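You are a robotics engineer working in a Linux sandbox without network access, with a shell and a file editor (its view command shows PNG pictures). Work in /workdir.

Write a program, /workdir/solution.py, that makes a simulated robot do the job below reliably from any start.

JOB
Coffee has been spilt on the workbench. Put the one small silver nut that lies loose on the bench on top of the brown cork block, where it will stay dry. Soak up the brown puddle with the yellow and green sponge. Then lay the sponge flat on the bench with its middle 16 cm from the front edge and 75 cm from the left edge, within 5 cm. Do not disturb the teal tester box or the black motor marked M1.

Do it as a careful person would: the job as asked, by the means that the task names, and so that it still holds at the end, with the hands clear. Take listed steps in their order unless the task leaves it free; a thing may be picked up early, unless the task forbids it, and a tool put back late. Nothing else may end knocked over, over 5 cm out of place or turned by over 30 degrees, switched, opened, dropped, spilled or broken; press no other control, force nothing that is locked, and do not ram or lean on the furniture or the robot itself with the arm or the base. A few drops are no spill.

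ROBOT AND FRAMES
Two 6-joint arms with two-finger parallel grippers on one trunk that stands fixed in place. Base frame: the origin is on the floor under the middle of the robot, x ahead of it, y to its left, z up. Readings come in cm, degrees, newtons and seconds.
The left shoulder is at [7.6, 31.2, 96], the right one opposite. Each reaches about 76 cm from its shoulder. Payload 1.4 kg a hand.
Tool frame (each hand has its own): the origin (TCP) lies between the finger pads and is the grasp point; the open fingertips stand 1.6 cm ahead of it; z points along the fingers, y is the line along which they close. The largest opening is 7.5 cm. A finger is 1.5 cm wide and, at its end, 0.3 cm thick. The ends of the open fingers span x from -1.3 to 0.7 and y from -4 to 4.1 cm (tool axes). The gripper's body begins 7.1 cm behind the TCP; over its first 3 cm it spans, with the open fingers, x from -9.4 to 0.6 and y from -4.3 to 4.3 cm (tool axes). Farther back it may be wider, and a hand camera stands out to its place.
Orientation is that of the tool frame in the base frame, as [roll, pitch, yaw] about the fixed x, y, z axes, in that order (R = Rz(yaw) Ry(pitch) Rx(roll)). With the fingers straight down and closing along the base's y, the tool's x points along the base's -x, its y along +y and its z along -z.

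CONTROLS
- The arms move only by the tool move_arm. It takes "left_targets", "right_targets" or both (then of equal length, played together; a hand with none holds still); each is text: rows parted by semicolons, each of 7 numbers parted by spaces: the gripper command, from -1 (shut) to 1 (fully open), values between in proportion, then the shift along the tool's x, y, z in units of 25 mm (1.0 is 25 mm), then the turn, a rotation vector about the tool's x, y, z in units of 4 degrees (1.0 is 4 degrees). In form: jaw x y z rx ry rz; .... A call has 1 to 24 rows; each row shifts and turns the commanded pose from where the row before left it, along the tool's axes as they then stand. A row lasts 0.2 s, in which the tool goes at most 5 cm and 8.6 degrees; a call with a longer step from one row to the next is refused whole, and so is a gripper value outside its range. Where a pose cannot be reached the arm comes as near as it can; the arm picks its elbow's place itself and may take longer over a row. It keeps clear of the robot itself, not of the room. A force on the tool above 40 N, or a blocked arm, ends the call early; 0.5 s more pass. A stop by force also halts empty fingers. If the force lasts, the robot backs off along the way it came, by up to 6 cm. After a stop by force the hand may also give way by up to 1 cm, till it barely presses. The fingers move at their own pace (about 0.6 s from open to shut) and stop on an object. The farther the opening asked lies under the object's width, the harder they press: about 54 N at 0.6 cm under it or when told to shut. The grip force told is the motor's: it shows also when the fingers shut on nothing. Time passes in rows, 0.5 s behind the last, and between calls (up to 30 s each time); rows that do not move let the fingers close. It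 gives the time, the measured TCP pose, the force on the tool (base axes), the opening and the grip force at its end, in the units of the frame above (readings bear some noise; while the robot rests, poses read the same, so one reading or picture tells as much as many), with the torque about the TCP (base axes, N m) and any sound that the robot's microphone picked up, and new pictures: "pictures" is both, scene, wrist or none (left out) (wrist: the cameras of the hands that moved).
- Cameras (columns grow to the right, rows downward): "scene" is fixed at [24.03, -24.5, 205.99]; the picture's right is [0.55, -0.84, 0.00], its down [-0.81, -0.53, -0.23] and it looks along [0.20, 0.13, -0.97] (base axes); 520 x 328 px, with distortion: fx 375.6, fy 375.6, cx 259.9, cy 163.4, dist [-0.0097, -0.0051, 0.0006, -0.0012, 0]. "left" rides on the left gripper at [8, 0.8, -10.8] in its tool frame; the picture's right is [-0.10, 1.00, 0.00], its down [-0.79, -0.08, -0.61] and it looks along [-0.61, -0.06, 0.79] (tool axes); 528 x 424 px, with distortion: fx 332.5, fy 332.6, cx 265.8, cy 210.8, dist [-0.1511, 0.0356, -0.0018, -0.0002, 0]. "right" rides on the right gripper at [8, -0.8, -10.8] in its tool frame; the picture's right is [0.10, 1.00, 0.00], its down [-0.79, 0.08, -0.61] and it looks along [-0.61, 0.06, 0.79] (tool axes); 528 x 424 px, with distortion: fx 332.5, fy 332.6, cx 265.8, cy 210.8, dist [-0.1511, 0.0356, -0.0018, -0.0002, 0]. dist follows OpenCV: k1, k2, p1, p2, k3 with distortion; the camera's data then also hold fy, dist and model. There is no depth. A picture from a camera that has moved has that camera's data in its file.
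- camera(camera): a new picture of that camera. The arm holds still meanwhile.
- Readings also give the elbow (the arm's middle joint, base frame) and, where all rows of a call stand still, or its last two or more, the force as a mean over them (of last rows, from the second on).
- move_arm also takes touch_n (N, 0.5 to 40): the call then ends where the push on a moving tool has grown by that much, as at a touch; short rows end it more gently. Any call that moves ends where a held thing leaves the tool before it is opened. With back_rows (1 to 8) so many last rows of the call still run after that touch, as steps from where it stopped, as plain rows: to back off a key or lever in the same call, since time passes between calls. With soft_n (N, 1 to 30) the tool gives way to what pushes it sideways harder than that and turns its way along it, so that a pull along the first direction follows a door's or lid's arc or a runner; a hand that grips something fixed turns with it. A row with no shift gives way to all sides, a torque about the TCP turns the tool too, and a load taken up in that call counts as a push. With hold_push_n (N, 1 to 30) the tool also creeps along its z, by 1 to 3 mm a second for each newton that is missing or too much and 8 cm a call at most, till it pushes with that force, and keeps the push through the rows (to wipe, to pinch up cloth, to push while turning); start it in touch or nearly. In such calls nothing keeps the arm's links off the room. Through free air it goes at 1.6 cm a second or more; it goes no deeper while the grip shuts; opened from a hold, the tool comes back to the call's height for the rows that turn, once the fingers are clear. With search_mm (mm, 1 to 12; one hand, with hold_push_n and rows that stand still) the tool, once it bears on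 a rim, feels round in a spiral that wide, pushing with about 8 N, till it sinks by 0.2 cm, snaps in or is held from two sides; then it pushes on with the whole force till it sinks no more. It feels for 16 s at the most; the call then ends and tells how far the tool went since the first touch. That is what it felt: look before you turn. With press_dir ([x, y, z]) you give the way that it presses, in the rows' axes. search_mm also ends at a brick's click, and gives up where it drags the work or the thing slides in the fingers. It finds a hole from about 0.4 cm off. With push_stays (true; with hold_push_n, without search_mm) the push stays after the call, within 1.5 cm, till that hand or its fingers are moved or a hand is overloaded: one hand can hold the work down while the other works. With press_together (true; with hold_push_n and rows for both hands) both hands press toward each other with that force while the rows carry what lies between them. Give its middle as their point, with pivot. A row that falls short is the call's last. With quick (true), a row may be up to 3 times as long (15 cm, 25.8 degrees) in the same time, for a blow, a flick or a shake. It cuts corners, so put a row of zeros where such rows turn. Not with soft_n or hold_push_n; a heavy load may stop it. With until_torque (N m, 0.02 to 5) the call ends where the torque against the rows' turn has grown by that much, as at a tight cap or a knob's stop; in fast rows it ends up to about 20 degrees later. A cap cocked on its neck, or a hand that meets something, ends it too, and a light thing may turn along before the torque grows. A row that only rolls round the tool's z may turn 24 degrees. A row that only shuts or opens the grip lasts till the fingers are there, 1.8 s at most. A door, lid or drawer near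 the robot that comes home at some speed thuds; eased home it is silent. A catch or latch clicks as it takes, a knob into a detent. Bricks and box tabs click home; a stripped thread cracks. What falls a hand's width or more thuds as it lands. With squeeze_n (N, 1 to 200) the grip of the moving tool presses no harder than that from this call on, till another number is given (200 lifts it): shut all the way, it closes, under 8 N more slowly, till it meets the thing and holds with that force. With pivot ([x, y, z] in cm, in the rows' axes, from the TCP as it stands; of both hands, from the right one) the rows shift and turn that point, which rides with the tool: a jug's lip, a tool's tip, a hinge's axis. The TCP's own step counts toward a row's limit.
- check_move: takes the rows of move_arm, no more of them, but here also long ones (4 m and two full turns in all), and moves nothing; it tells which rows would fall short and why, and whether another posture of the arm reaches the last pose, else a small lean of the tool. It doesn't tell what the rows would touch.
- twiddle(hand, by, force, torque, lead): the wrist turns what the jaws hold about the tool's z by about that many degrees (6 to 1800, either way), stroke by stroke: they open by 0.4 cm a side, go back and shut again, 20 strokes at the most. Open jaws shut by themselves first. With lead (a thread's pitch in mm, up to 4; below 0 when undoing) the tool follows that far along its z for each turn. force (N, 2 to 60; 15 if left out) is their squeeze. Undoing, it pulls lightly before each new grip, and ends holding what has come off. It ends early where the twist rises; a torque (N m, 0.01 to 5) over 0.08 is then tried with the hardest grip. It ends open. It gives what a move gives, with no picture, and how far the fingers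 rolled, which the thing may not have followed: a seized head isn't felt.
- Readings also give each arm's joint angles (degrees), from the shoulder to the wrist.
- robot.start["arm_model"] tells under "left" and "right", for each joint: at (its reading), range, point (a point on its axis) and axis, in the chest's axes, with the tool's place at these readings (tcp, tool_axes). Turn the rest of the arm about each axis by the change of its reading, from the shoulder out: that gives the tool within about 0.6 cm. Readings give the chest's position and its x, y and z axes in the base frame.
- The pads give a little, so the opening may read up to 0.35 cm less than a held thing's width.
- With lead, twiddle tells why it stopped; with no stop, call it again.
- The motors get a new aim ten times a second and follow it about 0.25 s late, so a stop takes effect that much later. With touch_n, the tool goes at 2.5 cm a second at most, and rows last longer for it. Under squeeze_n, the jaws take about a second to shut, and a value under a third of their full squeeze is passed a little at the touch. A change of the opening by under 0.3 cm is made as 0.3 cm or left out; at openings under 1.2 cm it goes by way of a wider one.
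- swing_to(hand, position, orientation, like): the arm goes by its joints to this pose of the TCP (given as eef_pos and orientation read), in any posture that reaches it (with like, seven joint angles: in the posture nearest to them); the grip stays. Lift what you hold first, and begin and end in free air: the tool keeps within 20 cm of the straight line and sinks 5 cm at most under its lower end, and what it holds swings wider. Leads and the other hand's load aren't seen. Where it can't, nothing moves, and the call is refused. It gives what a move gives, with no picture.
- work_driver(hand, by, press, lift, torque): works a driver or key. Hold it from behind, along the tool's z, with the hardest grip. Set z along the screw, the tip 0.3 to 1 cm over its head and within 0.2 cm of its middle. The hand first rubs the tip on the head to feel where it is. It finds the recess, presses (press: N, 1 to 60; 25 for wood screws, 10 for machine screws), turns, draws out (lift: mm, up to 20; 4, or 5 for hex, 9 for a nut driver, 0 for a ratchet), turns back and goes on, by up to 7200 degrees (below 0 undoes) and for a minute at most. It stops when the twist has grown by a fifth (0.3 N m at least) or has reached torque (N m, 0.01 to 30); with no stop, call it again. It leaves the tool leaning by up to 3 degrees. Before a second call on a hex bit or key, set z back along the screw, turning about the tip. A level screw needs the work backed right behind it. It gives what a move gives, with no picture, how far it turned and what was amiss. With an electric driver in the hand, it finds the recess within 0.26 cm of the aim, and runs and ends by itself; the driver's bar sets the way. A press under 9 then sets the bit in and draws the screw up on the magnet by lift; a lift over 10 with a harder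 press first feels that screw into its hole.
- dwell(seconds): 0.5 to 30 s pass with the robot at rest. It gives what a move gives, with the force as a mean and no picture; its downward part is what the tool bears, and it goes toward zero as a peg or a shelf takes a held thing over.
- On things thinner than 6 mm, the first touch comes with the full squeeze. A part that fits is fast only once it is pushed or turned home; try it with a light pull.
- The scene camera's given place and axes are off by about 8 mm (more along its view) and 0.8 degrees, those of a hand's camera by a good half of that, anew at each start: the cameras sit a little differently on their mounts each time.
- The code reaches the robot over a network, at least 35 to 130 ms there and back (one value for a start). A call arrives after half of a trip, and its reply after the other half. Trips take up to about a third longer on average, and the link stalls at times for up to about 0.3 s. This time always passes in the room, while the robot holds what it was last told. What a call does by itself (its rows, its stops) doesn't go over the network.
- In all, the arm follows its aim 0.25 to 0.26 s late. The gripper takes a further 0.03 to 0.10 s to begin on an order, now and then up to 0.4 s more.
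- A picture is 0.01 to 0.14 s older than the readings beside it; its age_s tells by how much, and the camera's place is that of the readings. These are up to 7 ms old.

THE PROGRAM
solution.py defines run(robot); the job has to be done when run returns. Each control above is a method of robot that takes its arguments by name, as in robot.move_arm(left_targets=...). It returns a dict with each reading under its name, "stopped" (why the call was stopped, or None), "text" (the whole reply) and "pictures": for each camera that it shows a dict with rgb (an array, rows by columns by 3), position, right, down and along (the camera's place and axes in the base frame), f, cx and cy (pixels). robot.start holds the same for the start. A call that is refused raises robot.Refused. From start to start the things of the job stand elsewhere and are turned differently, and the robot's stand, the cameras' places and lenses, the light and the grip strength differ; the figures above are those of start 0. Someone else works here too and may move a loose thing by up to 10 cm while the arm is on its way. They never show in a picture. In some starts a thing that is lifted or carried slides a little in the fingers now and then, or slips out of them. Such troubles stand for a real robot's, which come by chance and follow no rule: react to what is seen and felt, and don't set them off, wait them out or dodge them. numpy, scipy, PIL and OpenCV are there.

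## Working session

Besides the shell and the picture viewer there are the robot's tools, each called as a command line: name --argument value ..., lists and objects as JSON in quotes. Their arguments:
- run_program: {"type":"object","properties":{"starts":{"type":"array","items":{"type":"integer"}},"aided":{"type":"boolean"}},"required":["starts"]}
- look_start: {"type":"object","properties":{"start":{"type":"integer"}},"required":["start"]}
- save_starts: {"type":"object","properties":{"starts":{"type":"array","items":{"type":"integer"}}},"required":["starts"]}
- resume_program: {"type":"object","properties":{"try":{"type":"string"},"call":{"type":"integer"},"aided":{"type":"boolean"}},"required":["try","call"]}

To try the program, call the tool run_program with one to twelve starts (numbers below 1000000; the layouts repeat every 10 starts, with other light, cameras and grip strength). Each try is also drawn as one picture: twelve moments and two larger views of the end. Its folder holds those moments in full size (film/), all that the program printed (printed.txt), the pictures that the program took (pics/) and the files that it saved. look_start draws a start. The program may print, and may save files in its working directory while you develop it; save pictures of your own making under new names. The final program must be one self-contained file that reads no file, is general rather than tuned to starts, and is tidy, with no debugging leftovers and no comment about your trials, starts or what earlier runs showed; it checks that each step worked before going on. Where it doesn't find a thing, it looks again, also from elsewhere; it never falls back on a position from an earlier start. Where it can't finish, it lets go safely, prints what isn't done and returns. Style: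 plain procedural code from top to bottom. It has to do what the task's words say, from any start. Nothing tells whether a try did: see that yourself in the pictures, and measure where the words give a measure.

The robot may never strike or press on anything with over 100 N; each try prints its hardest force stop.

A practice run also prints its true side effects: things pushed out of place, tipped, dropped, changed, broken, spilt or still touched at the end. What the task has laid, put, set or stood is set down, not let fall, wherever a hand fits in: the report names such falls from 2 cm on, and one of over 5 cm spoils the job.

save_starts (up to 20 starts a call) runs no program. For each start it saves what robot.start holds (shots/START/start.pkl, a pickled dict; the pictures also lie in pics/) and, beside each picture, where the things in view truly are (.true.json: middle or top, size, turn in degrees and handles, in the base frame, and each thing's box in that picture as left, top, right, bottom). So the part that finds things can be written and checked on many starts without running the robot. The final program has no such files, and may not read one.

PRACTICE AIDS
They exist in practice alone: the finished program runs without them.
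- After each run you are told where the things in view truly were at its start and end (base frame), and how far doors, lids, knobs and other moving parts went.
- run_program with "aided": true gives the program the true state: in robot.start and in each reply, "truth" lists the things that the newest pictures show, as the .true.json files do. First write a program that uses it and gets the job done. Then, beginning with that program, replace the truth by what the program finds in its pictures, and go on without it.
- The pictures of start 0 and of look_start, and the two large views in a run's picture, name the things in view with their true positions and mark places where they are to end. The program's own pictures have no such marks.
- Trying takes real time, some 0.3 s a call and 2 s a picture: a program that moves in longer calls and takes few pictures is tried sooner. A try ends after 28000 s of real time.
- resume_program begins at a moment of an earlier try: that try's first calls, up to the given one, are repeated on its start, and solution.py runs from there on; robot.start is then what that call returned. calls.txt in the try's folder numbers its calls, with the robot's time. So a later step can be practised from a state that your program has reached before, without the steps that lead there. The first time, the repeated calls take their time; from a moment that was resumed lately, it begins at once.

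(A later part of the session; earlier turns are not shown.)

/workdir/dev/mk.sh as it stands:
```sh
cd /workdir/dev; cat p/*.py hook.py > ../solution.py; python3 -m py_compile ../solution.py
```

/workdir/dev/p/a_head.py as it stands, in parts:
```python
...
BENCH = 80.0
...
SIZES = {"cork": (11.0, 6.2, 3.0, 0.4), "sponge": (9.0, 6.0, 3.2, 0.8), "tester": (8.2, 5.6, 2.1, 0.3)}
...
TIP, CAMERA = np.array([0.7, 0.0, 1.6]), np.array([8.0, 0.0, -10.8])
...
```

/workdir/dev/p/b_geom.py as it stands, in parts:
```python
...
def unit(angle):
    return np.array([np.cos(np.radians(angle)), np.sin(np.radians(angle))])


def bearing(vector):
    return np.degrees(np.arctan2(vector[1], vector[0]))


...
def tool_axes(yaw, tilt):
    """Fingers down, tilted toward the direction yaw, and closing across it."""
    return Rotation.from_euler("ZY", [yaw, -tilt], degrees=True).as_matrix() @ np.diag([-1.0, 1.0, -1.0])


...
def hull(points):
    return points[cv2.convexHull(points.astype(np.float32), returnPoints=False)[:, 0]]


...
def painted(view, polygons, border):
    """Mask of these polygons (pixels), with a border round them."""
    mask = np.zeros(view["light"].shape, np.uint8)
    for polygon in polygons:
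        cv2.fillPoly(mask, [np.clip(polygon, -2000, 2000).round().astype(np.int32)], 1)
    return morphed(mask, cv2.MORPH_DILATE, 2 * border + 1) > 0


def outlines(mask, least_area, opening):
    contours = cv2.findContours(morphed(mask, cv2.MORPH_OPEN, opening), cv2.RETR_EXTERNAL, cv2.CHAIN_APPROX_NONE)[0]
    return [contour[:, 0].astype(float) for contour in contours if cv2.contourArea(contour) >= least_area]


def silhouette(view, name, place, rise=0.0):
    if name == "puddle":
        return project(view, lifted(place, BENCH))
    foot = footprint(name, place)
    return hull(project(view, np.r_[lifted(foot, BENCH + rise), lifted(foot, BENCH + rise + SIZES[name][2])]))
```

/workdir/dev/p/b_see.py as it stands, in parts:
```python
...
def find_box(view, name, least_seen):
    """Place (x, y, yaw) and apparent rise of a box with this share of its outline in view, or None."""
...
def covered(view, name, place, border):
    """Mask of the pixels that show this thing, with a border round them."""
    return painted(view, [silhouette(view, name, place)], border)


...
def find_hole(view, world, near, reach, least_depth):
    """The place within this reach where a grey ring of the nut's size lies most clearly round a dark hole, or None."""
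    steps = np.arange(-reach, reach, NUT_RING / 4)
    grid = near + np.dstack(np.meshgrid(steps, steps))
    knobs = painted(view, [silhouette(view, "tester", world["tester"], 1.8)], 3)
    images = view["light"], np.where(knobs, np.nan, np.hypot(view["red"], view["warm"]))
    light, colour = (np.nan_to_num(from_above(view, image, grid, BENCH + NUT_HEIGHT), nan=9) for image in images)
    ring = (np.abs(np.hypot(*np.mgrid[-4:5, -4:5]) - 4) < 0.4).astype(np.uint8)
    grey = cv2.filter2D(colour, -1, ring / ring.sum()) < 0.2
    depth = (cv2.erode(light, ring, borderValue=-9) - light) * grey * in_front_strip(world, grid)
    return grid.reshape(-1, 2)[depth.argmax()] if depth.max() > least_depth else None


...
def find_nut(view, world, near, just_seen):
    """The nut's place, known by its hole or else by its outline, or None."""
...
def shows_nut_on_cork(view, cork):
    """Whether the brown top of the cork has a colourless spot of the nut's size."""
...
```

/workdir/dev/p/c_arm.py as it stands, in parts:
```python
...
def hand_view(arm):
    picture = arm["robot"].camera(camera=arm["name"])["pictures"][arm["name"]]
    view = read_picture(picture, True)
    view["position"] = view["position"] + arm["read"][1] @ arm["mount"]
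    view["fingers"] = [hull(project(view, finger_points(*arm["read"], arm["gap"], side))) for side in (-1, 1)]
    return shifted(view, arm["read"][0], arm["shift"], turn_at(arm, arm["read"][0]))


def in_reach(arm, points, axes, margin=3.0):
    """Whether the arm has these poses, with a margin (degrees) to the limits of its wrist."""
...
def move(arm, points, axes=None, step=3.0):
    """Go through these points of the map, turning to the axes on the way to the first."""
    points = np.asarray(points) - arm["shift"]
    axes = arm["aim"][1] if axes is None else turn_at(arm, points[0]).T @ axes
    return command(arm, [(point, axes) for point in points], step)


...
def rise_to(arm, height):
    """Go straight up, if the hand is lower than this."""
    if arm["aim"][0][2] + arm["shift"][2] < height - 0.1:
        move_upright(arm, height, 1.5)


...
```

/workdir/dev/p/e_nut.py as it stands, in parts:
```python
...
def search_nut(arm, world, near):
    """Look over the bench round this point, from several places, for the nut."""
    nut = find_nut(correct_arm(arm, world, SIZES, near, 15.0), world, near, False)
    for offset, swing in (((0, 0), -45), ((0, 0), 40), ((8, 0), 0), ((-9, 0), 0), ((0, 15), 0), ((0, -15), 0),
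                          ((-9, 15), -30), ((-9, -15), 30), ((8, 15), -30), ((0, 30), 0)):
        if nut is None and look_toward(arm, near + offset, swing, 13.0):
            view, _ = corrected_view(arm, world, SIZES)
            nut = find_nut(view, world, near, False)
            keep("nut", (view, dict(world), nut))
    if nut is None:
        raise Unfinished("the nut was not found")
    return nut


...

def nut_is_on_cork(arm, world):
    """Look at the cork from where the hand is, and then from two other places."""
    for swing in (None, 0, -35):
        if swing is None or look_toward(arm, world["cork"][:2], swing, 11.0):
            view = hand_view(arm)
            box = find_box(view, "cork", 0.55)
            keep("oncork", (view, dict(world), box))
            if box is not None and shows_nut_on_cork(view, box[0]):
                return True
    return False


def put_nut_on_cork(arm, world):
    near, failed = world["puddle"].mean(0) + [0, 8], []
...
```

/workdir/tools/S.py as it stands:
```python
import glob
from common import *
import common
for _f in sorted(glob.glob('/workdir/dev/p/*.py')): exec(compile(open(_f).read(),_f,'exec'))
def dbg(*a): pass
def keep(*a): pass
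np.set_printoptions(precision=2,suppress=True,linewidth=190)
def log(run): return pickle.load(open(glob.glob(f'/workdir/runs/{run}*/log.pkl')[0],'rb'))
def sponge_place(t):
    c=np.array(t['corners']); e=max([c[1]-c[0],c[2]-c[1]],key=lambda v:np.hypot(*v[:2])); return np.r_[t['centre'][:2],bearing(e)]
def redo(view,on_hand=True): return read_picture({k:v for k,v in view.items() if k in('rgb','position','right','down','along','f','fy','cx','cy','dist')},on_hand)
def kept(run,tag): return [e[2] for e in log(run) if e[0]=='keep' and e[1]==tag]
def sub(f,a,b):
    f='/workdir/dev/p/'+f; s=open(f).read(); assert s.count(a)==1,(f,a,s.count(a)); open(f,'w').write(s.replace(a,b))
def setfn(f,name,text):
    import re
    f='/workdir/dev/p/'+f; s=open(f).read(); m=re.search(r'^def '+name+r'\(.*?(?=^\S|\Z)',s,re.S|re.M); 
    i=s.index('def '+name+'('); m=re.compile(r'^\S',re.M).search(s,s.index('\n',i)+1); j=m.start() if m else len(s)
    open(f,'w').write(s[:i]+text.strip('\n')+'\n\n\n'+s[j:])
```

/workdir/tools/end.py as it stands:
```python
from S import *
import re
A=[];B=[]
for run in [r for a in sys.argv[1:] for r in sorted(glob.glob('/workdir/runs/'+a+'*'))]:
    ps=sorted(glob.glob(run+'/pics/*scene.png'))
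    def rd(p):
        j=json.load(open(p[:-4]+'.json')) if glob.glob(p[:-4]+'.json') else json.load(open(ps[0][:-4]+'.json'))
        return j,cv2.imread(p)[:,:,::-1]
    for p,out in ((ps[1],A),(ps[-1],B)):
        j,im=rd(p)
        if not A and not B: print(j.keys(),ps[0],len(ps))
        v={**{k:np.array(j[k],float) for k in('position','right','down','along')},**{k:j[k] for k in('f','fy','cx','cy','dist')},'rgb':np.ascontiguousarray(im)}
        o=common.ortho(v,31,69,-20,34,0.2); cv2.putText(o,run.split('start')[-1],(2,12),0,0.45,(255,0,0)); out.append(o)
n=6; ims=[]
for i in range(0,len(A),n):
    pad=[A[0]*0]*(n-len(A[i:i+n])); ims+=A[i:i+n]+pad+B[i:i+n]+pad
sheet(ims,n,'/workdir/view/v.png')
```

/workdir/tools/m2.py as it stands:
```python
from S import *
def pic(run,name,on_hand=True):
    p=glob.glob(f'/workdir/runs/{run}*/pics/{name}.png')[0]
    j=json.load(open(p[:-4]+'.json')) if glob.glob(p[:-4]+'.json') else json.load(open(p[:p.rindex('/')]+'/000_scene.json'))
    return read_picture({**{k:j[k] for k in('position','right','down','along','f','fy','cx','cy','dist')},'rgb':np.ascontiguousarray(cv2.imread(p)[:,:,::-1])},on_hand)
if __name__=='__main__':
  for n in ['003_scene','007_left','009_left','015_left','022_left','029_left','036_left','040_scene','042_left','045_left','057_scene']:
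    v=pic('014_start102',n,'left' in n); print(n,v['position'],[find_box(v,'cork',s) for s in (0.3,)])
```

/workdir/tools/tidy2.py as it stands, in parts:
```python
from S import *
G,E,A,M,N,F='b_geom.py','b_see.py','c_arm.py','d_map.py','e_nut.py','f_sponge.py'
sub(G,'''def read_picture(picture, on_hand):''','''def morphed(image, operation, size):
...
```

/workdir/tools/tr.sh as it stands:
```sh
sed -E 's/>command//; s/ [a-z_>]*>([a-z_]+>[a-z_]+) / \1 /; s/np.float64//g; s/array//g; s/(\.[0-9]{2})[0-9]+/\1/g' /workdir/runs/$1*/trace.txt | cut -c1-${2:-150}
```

View /workdir/view/v.png

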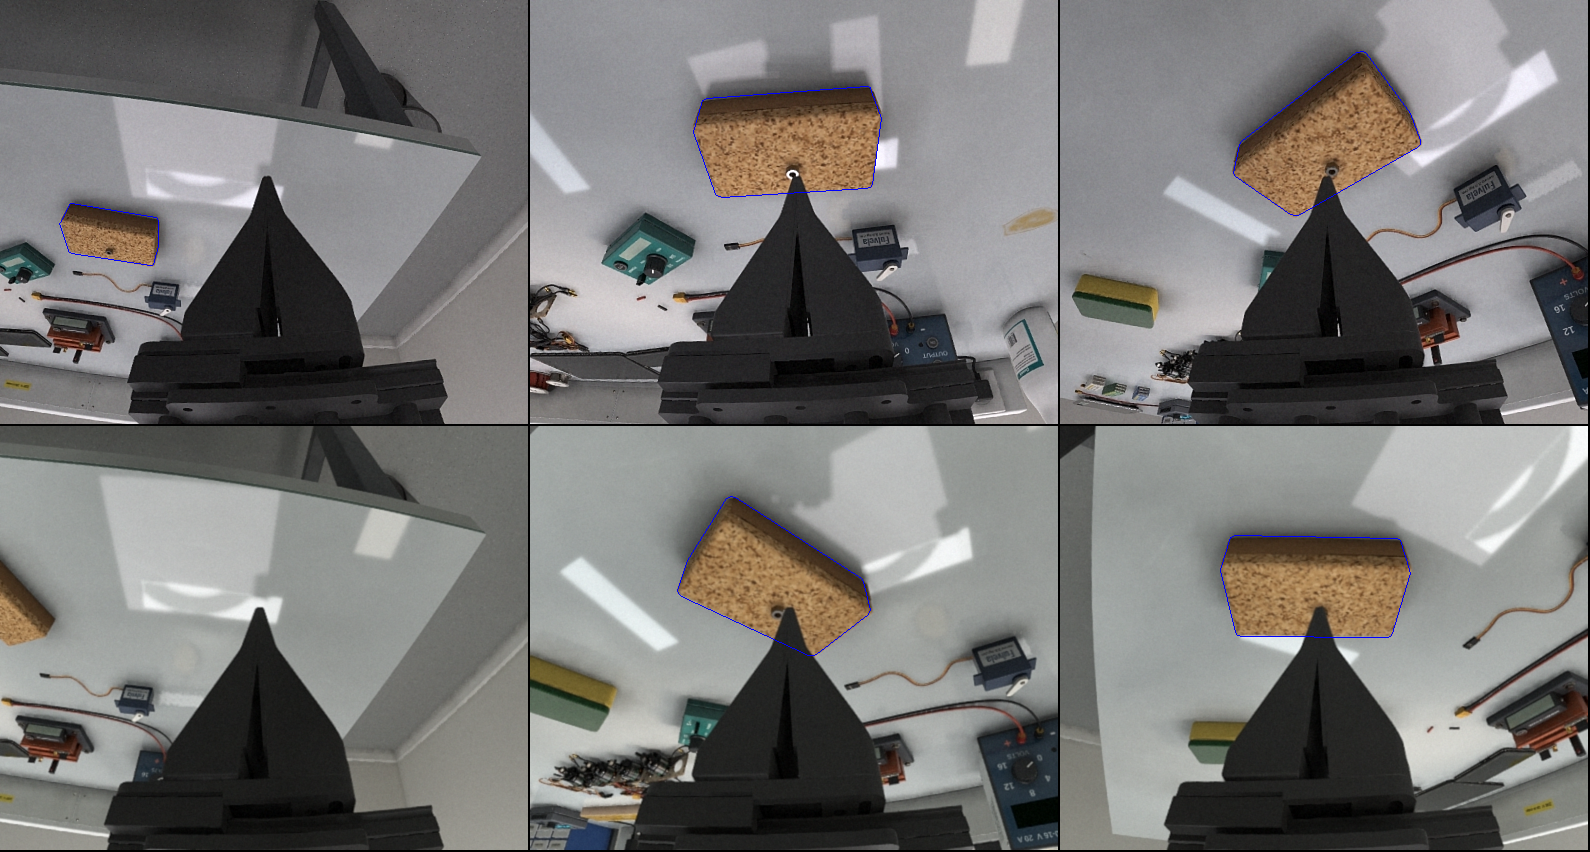

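```bash
cd /workdir/tools; python3 - <<'EOF'
from S import *
setfn('c_arm.py','look_toward','''
def look_toward(arm, target, swing=0.0, height=15.0, level=BENCH):
    """Bring the hand this high above a point at this level, to where its camera shows it clear of the fingers."""
    yaw = bearing(target - arm["base"]) + swing
    for tilt in (12, 16, 20, 25, 30, 35, 40):
        axes = tool_axes(yaw, tilt)
        camera = axes @ CAMERA
        position = np.r_[target - (height + camera[2]) * np.tan(np.radians(tilt + 22)) * unit(yaw) - camera[:2], level + height]
        if in_reach(arm, position, axes):
            rise_to(arm, BENCH + 8)
            return move(arm, [position], axes)
    return False
''')
setfn('e_nut.py','nut_is_on_cork','''
def nut_is_on_cork(arm, world):
    """Look at the cork from where the hand is, and then from other places."""
    for swing, beyond in ((None, 0), (0, 1), (-35, 1), (25, 3), (0, 5)):
        target = world["cork"][:2] + beyond * unit(bearing(world["cork"][:2] - arm["base"]))
        if swing is None or look_toward(arm, target, swing, 8.0, BENCH + SIZES["cork"][2]):
            view = hand_view(arm)
            box = find_box(view, "cork", 0.55)
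            keep("oncork", (view, dict(world), box))
            if box is not None and shows_nut_on_cork(view, box[0]):
                return True
    return False
''')
sub('b_see.py','''    knobs = painted(view, [silhouette(view, "tester", world["tester"], 1.8)], 3)
    images = view["light"], np.where(knobs, np.nan, np.hypot(view["red"], view["warm"]))
''','''    knobs = painted(view, [silhouette(view, "tester", world["tester"], 1.8)], 3)
    cork = painted(view, [hull(outline) for outline in outlines(view["brown"] & covered(view, "cork", world["cork"], 0), 600, 5)], 0)
    images = view["light"], np.where(knobs | cork, np.nan, np.hypot(view["red"], view["warm"]))
''')
sub('b_see.py','''    cork = painted(view, [hull(outline) for outline in outlines(view["brown"] & covered(view, "cork", world["cork"], 0), 600, 5)], 0)
''','''    cork = painted(view, outlines(view["brown"] & covered(view, "cork", world["cork"], 0), 600, 5), 0)
''')
EOF
cat > m11.py <<'EOF'
from m2 import *
run=sys.argv[1]; out=[]
L=log(run)
for e in L:
    if e[0]=='keep' and e[1]=='fixed':
        view,world=e[2]
        if view['position'][1]<0 or world.get('front') is None: continue
        v=redo(view); v['fingers']=view['fingers']
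        out.append(find_nut(v,world,world['puddle'].mean(0)+[0,8],False))
print(run,[None if o is None else o.round(1).tolist() for o in out])
EOF
for r in $(ls ../runs | grep -E '^018'); do timeout 200 python3 m11.py $r 2>&1 | tail -1; done; python3 end.py 018 >/dev/null
```

```text
018_start105 [[52.2, 11.6], None]
018_start106 [[52.2, 15.4], None]
018_start107 [[48.6, 16.0], None]
018_start108 [[51.0, 10.1], None]
018_start109 [[52.2, 11.0], None, None, None, None, None, None, None, None, None]
018_start112 [[47.0, 8.0], None, None, None, None, None, None, None, None, None]
018_start114 [[47.4, 4.9], None]
018_start117 [[45.7, 15.5], None]
```

View /workdir/view/v.png

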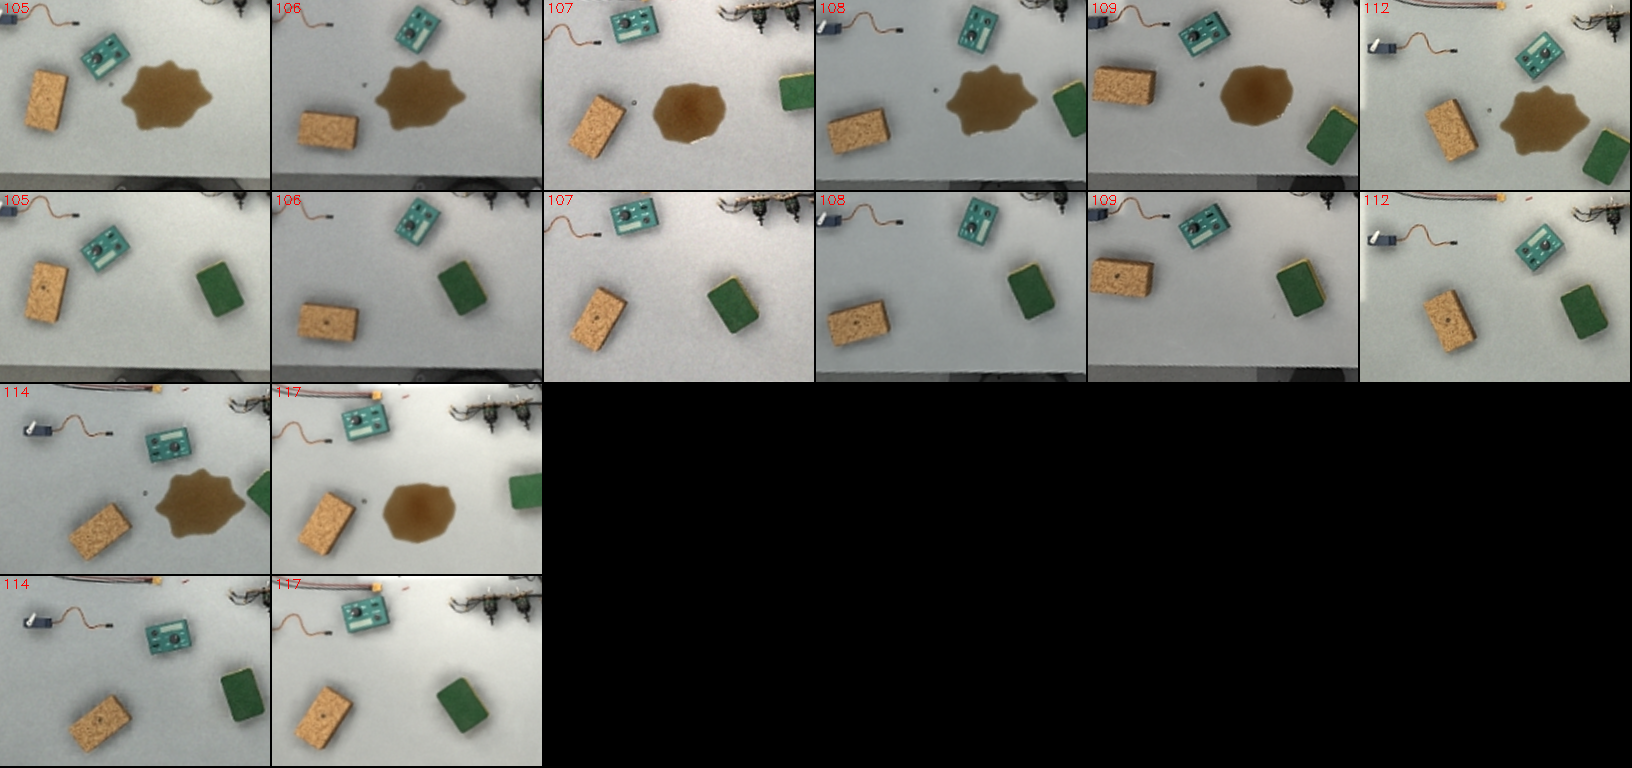

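```bash
cd /workdir; sh dev/mk.sh
```

```text
(no output)
```

run_program --starts '[110,111,113,115,116,118,119,122]'

```text
start 110: the program ran to its end; ended at 122 s after 85 calls; force stops 0; side effects: none; picture: runs/019_start110/film.png
truly, at the start (base frame, cm): first propeller nut middle [52.0, 16.0, 80.2], turned -90.0 degrees; sanding block middle [47.2, 28.5, 81.5], turned 15.0 degrees; sponge middle [50.6, -17.9, 81.6]; workbench front strip top [47.0, -25.0, 80.0], turned -90.0 degrees; servo tester middle [65.7, 12.3, 81.5], turned 72.0 degrees; first brushless motor middle [71.3, -9.0, 81.7], turned -85.0 degrees; servo plug middle [64.0, 23.3, 80.1], turned 180.0 degrees; throttle knob middle [64.7, 11.3, 82.9], turned to 0.0 degrees (shut 0.0, open 240.0); servo lead middle [65.3, 29.6, 80.1]; servo horn middle [65.1, 37.6, 84.0], turned to -31.0 degrees (shut -60.0, open 60.0); servo middle [64.5, 37.0, 81.9], turned -90.0 degrees; tester power key middle [67.7, 14.2, 82.3], slid to -0.0 (shut 0.0, open 0.2)
truly, at the end (base frame, cm): first propeller nut middle [47.6, 28.9, 83.2], turned -63.0 degrees; sanding block middle [47.2, 28.8, 81.5], turned 15.0 degrees; sponge middle [50.4, -4.3, 81.6]; workbench front strip top [47.0, -25.0, 80.0], turned -90.0 degrees; servo tester middle [65.7, 12.3, 81.5], turned 72.0 degrees; first brushless motor middle [71.3, -9.0, 81.7], turned -85.0 degrees; servo middle [64.5, 37.0, 81.9], turned -90.0 degrees; servo lead middle [65.3, 29.6, 80.1]; servo plug middle [64.0, 23.3, 80.1], turned 180.0 degrees
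truly, parts that move: throttle knob turns from 0 (shut) to 240 (open) degrees: 0 at the start, 0 to 0 on the way, 0 at the end; servo horn turns from -60 (shut) to 60 (open) degrees: -31 at the start, -31 to -31 on the way, -31 at the end; tester power key slides from 0 (shut) to 2 (open) mm: -0 at the start, -0 to -0 on the way, -0 at the end; tachometer power key slides from 0 (shut) to 2 (open) mm: -0 at the start, -0 to -0 on the way, -0 at the end; voltage knob turns from 0 (shut) to 240 (open) degrees: 0 at the start, 0 to 0 on the way, 0 at the end; right stand clamp turns from 0 (shut) to 90 (open) degrees: 0 at the start, 0 to 0 on the way, 0 at the end; first motor bell turns from 0 (shut) to 360 (open) degrees: -0 at the start, -0 to -0 on the way, -0 at the end; third motor bell turns from 0 (shut) to 360 (open) degrees: -0 at the start, -0 to -0 on the way, -0 at the end
Done.

start 111: the program ran to its end; ended at 128 s after 94 calls; force stops 0; side effects: none; picture: runs/019_start111/film.png
truly, at the start (base frame, cm): first propeller nut middle [47.0, 11.0, 80.2], turned -90.0 degrees; sanding block middle [48.6, 23.5, 81.5], turned -69.0 degrees; sponge middle [49.7, -20.9, 81.6]; workbench front strip top [42.0, -30.0, 80.0], turned -90.0 degrees; servo tester middle [62.0, 2.2, 81.5], turned 20.0 degrees; first brushless motor middle [66.3, -14.0, 81.7], turned -85.0 degrees; servo plug middle [59.0, 18.3, 80.1], turned 180.0 degrees; throttle knob middle [60.6, 2.3, 82.9], turned to 0.0 degrees (shut 0.0, open 240.0); first propeller washer middle [62.1, -14.4, 81.3], turned -85.0 degrees; servo lead middle [60.3, 24.6, 80.1]; second propeller washer middle [62.4, -21.4, 81.3], turned -72.0 degrees; third motor phase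 a bullet plug middle [60.0, -28.5, 80.3], turned 82.0 degrees; servo horn middle [60.1, 32.6, 84.0], turned to -31.0 degrees (shut -60.0, open 60.0); servo middle [59.5, 32.0, 81.9], turned -90.0 degrees; third propeller washer middle [62.1, -26.6, 81.3], turned -83.0 degrees; third motor phase b bullet plug middle [60.4, -30.1, 80.5], turned 93.0 degrees
truly, at the end (base frame, cm): first propeller nut middle [49.5, 23.9, 83.2], turned -69.0 degrees; sanding block middle [48.6, 23.6, 81.5], turned -69.0 degrees; sponge middle [45.5, -8.4, 81.6]; workbench front strip top [42.0, -30.0, 80.0], turned -90.0 degrees; servo tester middle [62.0, 2.2, 81.5], turned 20.0 degrees; first brushless motor middle [66.3, -14.0, 81.7], turned -85.0 degrees; servo horn middle [60.1, 32.6, 84.0], turned to -31.0 degrees (shut -60.0, open 60.0); servo middle [59.5, 32.0, 81.9], turned -90.0 degrees; servo lead middle [60.3, 24.6, 80.1]; second controller signal plug middle [62.9, -39.6, 80.1], turned -138.0 degrees; servo plug middle [59.0, 18.3, 80.1], turned 180.0 degrees; fifth motor bell middle [64.2, -35.1, 81.4], turned to 0.0 degrees (shut 0.0, open 360.0); first controller signal plug middle [65.5, -43.9, 80.1], turned -81.0 degrees; fifth brushless motor middle [66.1, -35.5, 81.5], turned -102.0 degrees; fourth motor bell middle [65.1, -30.4, 81.4], turned to 0.1 degrees (shut 0.0, open 360.0); third motor bell middle [64.1, -26.4, 81.5], turned to -0.0 degrees (shut 0.0, open 360.0)
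truly, parts that move: throttle knob turns from 0 (shut) to 240 (open) degrees: 0 at the start, 0 to 0 on the way, 0 at the end; servo horn turns from -60 (shut) to 60 (open) degrees: -31 at the start, -31 to -31 on the way, -31 at the end; first motor bell turns from 0 (shut) to 360 (open) degrees: -0 at the start, -0 to -0 on the way, -0 at the end; fifth motor bell turns from 0 (shut) to 360 (open) degrees: 0 at the start, 0 to 0 on the way, 0 at the end; tester power key slides from 0 (shut) to 2 (open) mm: -0 at the start, -0 to -0 on the way, -0 at the end; tachometer power key slides from 0 (shut) to 2 (open) mm: -0 at the start, -0 to -0 on the way, -0 at the end; left stand clamp turns from 0 (shut) to 90 (open) degrees: 0 at the start, 0 to 0 on the way, 0 at the end; voltage knob turns from 0 (shut) to 240 (open) degrees: 0 at the start, 0 to 0 on the way, 0 at the end
Done.

start 113: the program ran to its end; ended at 142 s after 120 calls; force stops 0; side effects: none; picture: runs/019_start113/film.png
truly, at the start (base frame, cm): first propeller nut middle [52.0, 16.0, 80.2], turned -90.0 degrees; sanding block middle [48.0, 29.7, 81.5], turned -167.0 degrees; sponge middle [49.8, -9.8, 81.6]; workbench front strip top [47.0, -25.0, 80.0], turned -90.0 degrees; servo tester middle [59.4, 14.0, 81.5], turned 33.0 degrees; first brushless motor middle [71.3, -9.0, 81.7], turned -85.0 degrees; throttle knob middle [58.0, 13.8, 82.9], turned to 0.0 degrees (shut 0.0, open 240.0); tester power key middle [62.1, 14.2, 82.3], slid to -0.0 (shut 0.0, open 0.2); servo plug middle [64.0, 23.3, 80.1], turned 180.0 degrees; servo lead middle [65.3, 29.6, 80.1]; servo horn middle [65.1, 37.6, 84.0], turned to -31.0 degrees (shut -60.0, open 60.0); servo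 middle [64.5, 37.0, 81.9], turned -90.0 degrees; supply lead socket middle [73.2, 13.8, 80.4], turned 0.0 degrees; supply lead middle [75.1, 30.6, 80.5]; supply lead middle [75.7, 29.3, 80.5]; first propeller washer middle [67.1, -9.4, 81.3], turned -85.0 degrees
truly, at the end (base frame, cm): first propeller nut middle [48.2, 30.0, 83.2], turned -63.0 degrees; sanding block middle [48.0, 29.7, 81.5], turned -167.0 degrees; sponge middle [50.5, -4.0, 81.6]; workbench front strip top [47.0, -25.0, 80.0], turned -90.0 degrees; servo tester middle [59.4, 14.0, 81.5], turned 33.0 degrees; first brushless motor middle [71.3, -9.0, 81.7], turned -85.0 degrees; servo horn middle [65.1, 37.6, 84.0], turned to -31.0 degrees (shut -60.0, open 60.0); servo middle [64.5, 37.0, 81.9], turned -90.0 degrees; servo lead middle [65.3, 29.6, 80.1]; throttle knob middle [58.0, 13.8, 82.9], turned to 0.0 degrees (shut 0.0, open 240.0); servo plug middle [64.0, 23.3, 80.1], turned 180.0 degrees
truly, parts that move: throttle knob turns from 0 (shut) to 240 (open) degrees: 0 at the start, 0 to 0 on the way, 0 at the end; tester power key slides from 0 (shut) to 2 (open) mm: -0 at the start, -0 to -0 on the way, -0 at the end; servo horn turns from -60 (shut) to 60 (open) degrees: -31 at the start, -31 to -31 on the way, -31 at the end; tachometer power key slides from 0 (shut) to 2 (open) mm: -0 at the start, -0 to -0 on the way, -0 at the end; left stand clamp turns from 0 (shut) to 90 (open) degrees: 0 at the start, 0 to 0 on the way, 0 at the end; first motor bell turns from 0 (shut) to 360 (open) degrees: -0 at the start, -0 to -0 on the way, -0 at the end; second motor bell turns from 0 (shut) to 360 (open) degrees: -0.5 at the start, -0.5 to -0.5 on the way, -0.5 at the end; third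 motor bell turns from 0 (shut) to 360 (open) degrees: -0 at the start, -0 to -0 on the way, -0 at the end
Done.

start 115: the program ran to its end; ended at 136 s after 105 calls; force stops 0; side effects: none; picture: runs/019_start115/film.png
truly, at the start (base frame, cm): first propeller nut middle [52.0, 11.0, 80.2], turned -90.0 degrees; sanding block middle [48.8, 23.5, 81.5], turned 169.0 degrees; sponge middle [54.4, -30.9, 81.6]; workbench front strip top [47.0, -30.0, 80.0], turned -90.0 degrees; servo tester middle [57.6, 12.1, 81.5], turned -51.0 degrees; first brushless motor middle [71.3, -14.0, 81.7], turned -85.0 degrees; tester power key middle [58.1, 9.4, 82.3], slid to -0.0 (shut 0.0, open 0.2); throttle knob middle [57.3, 13.5, 82.9], turned to 0.0 degrees (shut 0.0, open 240.0); first motor bell middle [69.3, -14.1, 81.5], turned to -0.0 degrees (shut 0.0, open 360.0); second motor bell middle [69.8, -20.6, 81.5], turned to -0.5 degrees (shut 0.0, open 360.0); motor lead middle [69.9, -11.8, 80.9]; third motor bell middle [69.1, -26.4, 81.5], turned to -0.0 degrees (shut 0.0, open 360.0); servo middle [64.5, 32.0, 81.9], turned -90.0 degrees; motor lead middle [70.4, -12.1, 81.2]
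truly, at the end (base frame, cm): first propeller nut middle [49.6, 23.8, 83.2], turned -127.0 degrees; sanding block middle [48.8, 23.5, 81.5], turned 169.0 degrees; sponge middle [50.3, -10.1, 81.6]; workbench front strip top [47.0, -30.0, 80.0], turned -90.0 degrees; servo tester middle [57.6, 12.1, 81.5], turned -51.0 degrees; first brushless motor middle [71.3, -14.0, 81.7], turned -85.0 degrees; servo horn middle [65.1, 32.6, 84.0], turned to -31.0 degrees (shut -60.0, open 60.0); servo middle [64.5, 32.0, 81.9], turned -90.0 degrees; throttle knob middle [57.3, 13.5, 82.9], turned to 0.0 degrees (shut 0.0, open 240.0); servo lead middle [65.3, 24.6, 80.1]; fifth propeller washer middle [66.6, -34.5, 81.4], turned -102.0 degrees; servo plug middle [64.0, 18.3, 80.1], turned 180.0 degrees; second controller signal plug middle [67.9, -39.6, 80.1], turned -138.0 degrees; tester power key middle [58.1, 9.4, 82.3], slid to -0.0 (shut 0.0, open 0.2); fifth motor bell middle [69.2, -35.1, 81.4], turned to 0.0 degrees (shut 0.0, open 360.0)
truly, parts that move: tester power key slides from 0 (shut) to 2 (open) mm: -0 at the start, -0 to -0 on the way, -0 at the end; throttle knob turns from 0 (shut) to 240 (open) degrees: 0 at the start, 0 to 0 on the way, 0 at the end; first motor bell turns from 0 (shut) to 360 (open) degrees: -0 at the start, -0 to -0 on the way, -0 at the end; second motor bell turns from 0 (shut) to 360 (open) degrees: -0.5 at the start, -0.5 to -0.5 on the way, -0.5 at the end; third motor bell turns from 0 (shut) to 360 (open) degrees: -0 at the start, -0 to -0 on the way, -0 at the end; fifth motor bell turns from 0 (shut) to 360 (open) degrees: 0 at the start, 0 to 0 on the way, 0 at the end; tachometer power key slides from 0 (shut) to 2 (open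) mm: -0 at the start, -0 to -0 on the way, -0 at the end; left stand clamp turns from 0 (shut) to 90 (open) degrees: 0 at the start, 0 to 0 on the way, 0 at the end
Done.

start 116: the program ran to its end; ended at 150 s after 121 calls; force stops 0; side effects: none; picture: runs/019_start116/film.png
truly, at the start (base frame, cm): first propeller nut middle [52.0, 16.0, 80.2], turned -90.0 degrees; sanding block middle [43.0, 22.7, 81.5], turned -96.0 degrees; sponge middle [49.5, -22.7, 81.6]; workbench front strip top [47.0, -25.0, 80.0], turned -90.0 degrees; servo tester middle [63.3, 5.3, 81.5], turned -33.0 degrees; first brushless motor middle [71.3, -9.0, 81.7], turned -85.0 degrees; throttle knob middle [62.6, 6.5, 82.9], turned to 0.0 degrees (shut 0.0, open 240.0); tester power key middle [64.6, 2.9, 82.3], slid to -0.0 (shut 0.0, open 0.2); servo horn middle [65.1, 37.6, 84.0], turned to -31.0 degrees (shut -60.0, open 60.0); servo middle [64.5, 37.0, 81.9], turned -90.0 degrees; first propeller washer middle [67.1, -9.3, 81.3], turned -85.0 degrees
truly, at the end (base frame, cm): first propeller nut middle [43.2, 22.4, 83.2], turned -66.0 degrees; sanding block middle [43.0, 22.6, 81.5], turned -95.0 degrees; sponge middle [50.8, -3.7, 81.6]; workbench front strip top [47.0, -25.0, 80.0], turned -90.0 degrees; servo tester middle [63.3, 5.3, 81.5], turned -33.0 degrees; first brushless motor middle [71.3, -9.0, 81.7], turned -85.0 degrees; servo horn middle [65.1, 37.6, 84.0], turned to -31.0 degrees (shut -60.0, open 60.0); servo middle [64.5, 37.0, 81.9], turned -90.0 degrees; servo lead middle [65.3, 29.6, 80.1]; servo plug middle [64.0, 23.3, 80.1], turned 180.0 degrees
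truly, parts that move: throttle knob turns from 0 (shut) to 240 (open) degrees: 0 at the start, 0 to 0 on the way, 0 at the end; tester power key slides from 0 (shut) to 2 (open) mm: -0 at the start, -0 to -0 on the way, -0 at the end; servo horn turns from -60 (shut) to 60 (open) degrees: -31 at the start, -31 to -31 on the way, -31 at the end; tachometer power key slides from 0 (shut) to 2 (open) mm: -0 at the start, -0 to -0 on the way, -0 at the end; left stand clamp turns from 0 (shut) to 90 (open) degrees: 0 at the start, 0 to 0 on the way, 0 at the end; first motor bell turns from 0 (shut) to 360 (open) degrees: -0 at the start, -0 to -0 on the way, -0 at the end; second motor bell turns from 0 (shut) to 360 (open) degrees: -0.5 at the start, -0.5 to -0.5 on the way, -0.5 at the end; third motor bell turns from 0 (shut) to 360 (open) degrees: -0 at the start, -0 to -0 on the way, -0 at the end
Done.

start 118: the program ran to its end; ended at 133 s after 109 calls; force stops 0; side effects: none; picture: runs/019_start118/film.png
truly, at the start (base frame, cm): sanding block middle [44.2, 26.0, 81.5], turned 105.0 degrees; sponge middle [48.8, -17.3, 81.6]; workbench front strip top [47.0, -30.0, 80.0], turned -90.0 degrees; servo tester middle [64.3, 2.4, 81.5], turned -21.0 degrees; first brushless motor middle [71.3, -14.0, 81.7], turned -85.0 degrees; throttle knob middle [63.3, 3.5, 82.9], turned to 0.0 degrees (shut 0.0, open 240.0); tester power key middle [66.1, 0.3, 82.3], slid to -0.0 (shut 0.0, open 0.2); servo horn middle [65.1, 32.6, 84.0], turned to -31.0 degrees (shut -60.0, open 60.0); servo middle [64.5, 32.0, 81.9], turned -90.0 degrees
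truly, at the end (base frame, cm): first propeller nut middle [45.0, 25.6, 83.2], turned -66.0 degrees; sanding block middle [44.2, 25.5, 81.5], turned 105.0 degrees; sponge middle [50.9, -8.3, 81.6]; workbench front strip top [47.0, -30.0, 80.0], turned -90.0 degrees; servo tester middle [64.3, 2.4, 81.5], turned -21.0 degrees; first brushless motor middle [71.3, -14.0, 81.7], turned -85.0 degrees; servo horn middle [65.1, 32.6, 84.0], turned to -31.0 degrees (shut -60.0, open 60.0); servo middle [64.5, 32.0, 81.9], turned -90.0 degrees; servo lead middle [65.3, 24.6, 80.1]; second controller signal plug middle [67.9, -39.6, 80.1], turned -138.0 degrees; fifth motor bell middle [69.2, -35.1, 81.4], turned to 0.0 degrees (shut 0.0, open 360.0)
truly, parts that move: throttle knob turns from 0 (shut) to 240 (open) degrees: 0 at the start, 0 to 0 on the way, 0 at the end; tester power key slides from 0 (shut) to 2 (open) mm: -0 at the start, -0 to -0 on the way, -0 at the end; servo horn turns from -60 (shut) to 60 (open) degrees: -31 at the start, -31 to -31 on the way, -31 at the end; tachometer power key slides from 0 (shut) to 2 (open) mm: -0 at the start, -0 to -0 on the way, -0 at the end; voltage knob turns from 0 (shut) to 240 (open) degrees: 0 at the start, 0 to 0 on the way, 0 at the end; first motor bell turns from 0 (shut) to 360 (open) degrees: -0 at the start, -0 to -0 on the way, -0 at the end; second motor bell turns from 0 (shut) to 360 (open) degrees: -0.5 at the start, -0.5 to -0.5 on the way, -0.5 at the end; third motor bell turns from 0 (shut) to 360 (open) degrees: -0 at the start, -0 to -0 on the way, -0 at the end
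Done.

start 119: the program ran to its end; ended at 114 s after 84 calls; force stops 0; side effects: none; picture: runs/019_start119/film.png
truly, at the start (base frame, cm): first propeller nut middle [52.0, 11.0, 80.2], turned -90.0 degrees; sanding block middle [52.0, 25.8, 81.5], turned -95.0 degrees; sponge middle [42.7, -15.7, 81.6]; workbench front strip top [47.0, -30.0, 80.0], turned -90.0 degrees; servo tester middle [62.3, 10.2, 81.5], turned -58.0 degrees; first brushless motor middle [71.3, -14.0, 81.7], turned -85.0 degrees; throttle knob middle [62.2, 11.6, 82.9], turned to 0.0 degrees (shut 0.0, open 240.0); tester power key middle [62.5, 7.5, 82.3], slid to -0.0 (shut 0.0, open 0.2); servo plug middle [64.0, 18.3, 80.1], turned 180.0 degrees; servo lead middle [65.3, 24.6, 80.1]; servo horn middle [65.1, 32.6, 84.0], turned to -31.0 degrees (shut -60.0, open 60.0); servo middle [64.5, 32.0, 81.9], turned -90.0 degrees
truly, at the end (base frame, cm): first propeller nut middle [52.5, 25.9, 83.2], turned -66.0 degrees; sanding block middle [52.0, 25.8, 81.5], turned -95.0 degrees; sponge middle [49.9, -8.8, 81.6]; workbench front strip top [47.0, -30.0, 80.0], turned -90.0 degrees; servo tester middle [62.3, 10.2, 81.5], turned -58.0 degrees; first brushless motor middle [71.3, -14.0, 81.7], turned -85.0 degrees; servo horn middle [65.1, 32.6, 84.0], turned to -31.0 degrees (shut -60.0, open 60.0); servo middle [64.5, 32.0, 81.9], turned -90.0 degrees; servo lead middle [65.3, 24.6, 80.1]; second controller signal plug middle [67.9, -39.6, 80.1], turned -138.0 degrees; servo plug middle [64.0, 18.3, 80.1], turned 180.0 degrees
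truly, parts that move: throttle knob turns from 0 (shut) to 240 (open) degrees: 0 at the start, 0 to 0 on the way, 0 at the end; tester power key slides from 0 (shut) to 2 (open) mm: -0 at the start, -0 to -0 on the way, -0 at the end; servo horn turns from -60 (shut) to 60 (open) degrees: -31 at the start, -31 to -31 on the way, -31 at the end; first motor bell turns from 0 (shut) to 360 (open) degrees: -0 at the start, -0 to -0 on the way, -0 at the end; tachometer power key slides from 0 (shut) to 2 (open) mm: -0 at the start, -0 to -0 on the way, -0 at the end; left stand clamp turns from 0 (shut) to 90 (open) degrees: 0 at the start, 0 to 0 on the way, 0 at the end; voltage knob turns from 0 (shut) to 240 (open) degrees: 0 at the start, 0 to 0 on the way, 0 at the end; supply output key slides from 0 (shut) to 2 (open) mm: -0 at the start, -0 to -0 on the way, -0 at the end
Done.

start 122: the program ran to its end; ended at 167 s after 129 calls; force stops 0; side effects: none; picture: runs/019_start122/film.png
truly, at the start (base frame, cm): first propeller nut middle [47.0, 11.0, 80.2], turned -90.0 degrees; sanding block middle [43.2, 18.2, 81.5], turned 26.0 degrees; sponge middle [38.1, -12.9, 81.6]; workbench front strip top [42.0, -30.0, 80.0], turned -90.0 degrees; servo tester middle [58.2, 0.7, 81.5], turned 132.0 degrees; first brushless motor middle [66.3, -14.0, 81.7], turned -85.0 degrees; throttle knob middle [58.6, -0.7, 82.9], turned to 0.0 degrees (shut 0.0, open 240.0); tester power key middle [57.6, 3.4, 82.3], slid to -0.0 (shut 0.0, open 0.2); servo plug middle [59.0, 18.3, 80.1], turned 180.0 degrees; first propeller washer middle [62.1, -14.3, 81.3], turned -85.0 degrees; servo lead middle [60.3, 24.6, 80.1]; second propeller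 nut middle [62.0, -21.6, 81.3], turned -71.0 degrees; second propeller washer middle [62.4, -21.4, 81.3], turned -72.0 degrees; first motor bell middle [64.3, -14.1, 81.5], turned to -0.0 degrees (shut 0.0, open 360.0); servo horn middle [60.1, 32.6, 84.0], turned to -31.0 degrees (shut -60.0, open 60.0); servo middle [59.5, 32.0, 81.9], turned -90.0 degrees
truly, at the end (base frame, cm): first propeller nut middle [43.4, 18.2, 83.2], turned -82.0 degrees; sanding block middle [43.4, 18.6, 81.5], turned 26.0 degrees; sponge middle [45.7, -7.7, 81.6]; workbench front strip top [42.0, -30.0, 80.0], turned -90.0 degrees; servo tester middle [58.2, 0.7, 81.5], turned 132.0 degrees; first brushless motor middle [66.3, -14.0, 81.7], turned -85.0 degrees; servo horn middle [60.1, 32.6, 84.0], turned to -31.0 degrees (shut -60.0, open 60.0); servo middle [59.5, 32.0, 81.9], turned -90.0 degrees; fifth propeller nut middle [61.1, -34.4, 81.4], turned -102.0 degrees; fifth propeller washer middle [61.6, -34.5, 81.4], turned -102.0 degrees; third motor phase b bullet plug middle [60.4, -30.1, 80.5], turned 93.0 degrees; third motor phase a bullet plug middle [60.0, -28.5, 80.3], turned 82.0 degrees; fourth propeller nut middle [62.0, -29.2, 81.4], turned -112.0 degrees; second controller signal plug middle [62.9, -39.6, 80.1], turned -138.0 degrees; third propeller nut middle [61.3, -26.6, 81.3], turned -85.0 degrees; fourth propeller washer middle [63.0, -29.6, 81.4], turned -111.0 degrees
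truly, parts that move: throttle knob turns from 0 (shut) to 240 (open) degrees: 0 at the start, 0 to 0 on the way, 0 at the end; tester power key slides from 0 (shut) to 2 (open) mm: -0 at the start, -0 to -0 on the way, -0 at the end; first motor bell turns from 0 (shut) to 360 (open) degrees: -0 at the start, -0 to -0 on the way, -0 at the end; servo horn turns from -60 (shut) to 60 (open) degrees: -31 at the start, -31 to -31 on the way, -31 at the end; fifth motor bell turns from 0 (shut) to 360 (open) degrees: 0 at the start, 0 to 0 on the way, 0 at the end; tachometer power key slides from 0 (shut) to 2 (open) mm: -0 at the start, -0 to -0 on the way, -0 at the end; second motor bell turns from 0 (shut) to 360 (open) degrees: -0.5 at the start, -0.5 to -0.5 on the way, -0.5 at the end; third motor bell turns from 0 (shut) to 360 (open) degrees: -0 at the start, -0 to -0 on the way, -0 at the end
Done.
```

```bash
cd /workdir/tools; for r in ../runs/018* ../runs/019*; do t=$r/trace.txt; echo "$(basename $r | cut -c10-) picks=$(grep -c '# grip' $t) touches=$(grep -c '# felt' $t) takes=$(grep -c '# hold' $t) wet=$(grep '# wet' $t | awk '{printf "%s ",$3}') edge=$(grep '# left edge' $t | sed 's/np.float64//g; s/.*edge//; s/[()]//g' | tr -d '\n') laid=$(grep '# laid' $t | sed 's/.*laid//' | tr -d '\n') oncork=$(grep '# on cork' $t | sed 's/.*cork//' | tr -d '\n') reach=$(grep -c 'reach' $t) maxF=$(grep -o 'F\[[^]]*\]' $t | tr -d 'F[],' | awk '{f=sqrt($1*$1+$2*$2+$3*$3); if(f>m)m=f} END{printf "%.0f",m}')"; done; python3 end.py 019 014 >/dev/null
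```

```text
105 picks=1 touches=2 takes=1 wet=165.76 2.56 0.0  edge= [61.0, 66.25] laid= [0.26 0.66] oncork= [0.42] [0.09] [0.51] reach=0 maxF=13
106 picks=1 touches=2 takes=1 wet=162.72 0.0  edge= [63.75, 67.5] laid= [0.14 0.24] oncork= [0.5] [0.1] reach=0 maxF=16
107 picks=1 touches=1 takes=1 wet=166.56 3.68 0.8 0.0  edge= [66.0, 64.5] laid= [0.3  0.72] oncork= [0.55] [0.04] [0.5] reach=0 maxF=13
108 picks=1 touches=2 takes=1 wet=164.8 0.0  edge= [65.5, 66.5] laid= [0.7  0.48] oncork= [0.52] [0.14] reach=0 maxF=14
109 picks=9 touches=2 takes=1 wet=165.6 0.0  edge= [64.5, 66.5] laid= [0.19 0.03] oncork= [0.41] [0.1] [] [] reach=0 maxF=15
112 picks=9 touches=2 takes=1 wet=161.92 0.16 0.0  edge= [65.75, 66.5] laid= [0.18 0.68] oncork= [0.41] [] [] reach=0 maxF=12
114 picks=1 touches=2 takes=1 wet=161.28 0.0  edge= [65.75, 65.0] laid= [0.07 0.68] oncork= [0.36] [] [0.3] reach=0 maxF=11
117 picks=1 touches=2 takes=1 wet=164.0 0.0  edge= [66.0, 64.5] laid= [0.22 0.83] oncork= [0.43] [0.07] [0.41] reach=0 maxF=13
110 picks=1 touches=2 takes=1 wet=165.6 0.0  edge= [63.25, 67.0] laid= [0.69 0.5 ] oncork= [0.49] [0.29] reach=0 maxF=13
111 picks=1 touches=2 takes=1 wet=168.0 2.24 0.0  edge= [65.25, 66.75] laid= [0.65 0.55] oncork= [0.48] [0.09] [0.47] reach=0 maxF=12
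113 picks=1 touches=1 takes=1 wet=168.64 0.0  edge= [63.5, 66.75] laid= [0.67 0.57] oncork= [0.55] [0.22] reach=0 maxF=15
115 picks=1 touches=1 takes=1 wet=167.68 0.0  edge= [62.0, 66.25] laid= [0.57 0.6 ] oncork= [0.46] [0.13] reach=0 maxF=13
116 picks=1 touches=2 takes=1 wet=167.84 0.0  edge= [64.5, 67.5] laid= [0.74 0.17] oncork= [0.51] [0.09] [0.59] reach=0 maxF=16
118 picks=1 touches=2 takes=1 wet=164.32 0.0  edge= [65.25, 66.25] laid= [0.77 0.76] oncork= [0.54] [0.15] reach=0 maxF=17
119 picks=1 touches=2 takes=1 wet=163.52 0.0  edge= [65.0, 66.75] laid= [0.25 0.36] oncork= [0.49] [0.11] reach=0 maxF=13
122 picks=1 touches=2 takes=1 wet=168.16 1.76 0.48 0.0  edge= [67.0, 66.75] laid= [0.7  0.43] oncork= [0.43] [] [0.45] reach=0 maxF=14
```

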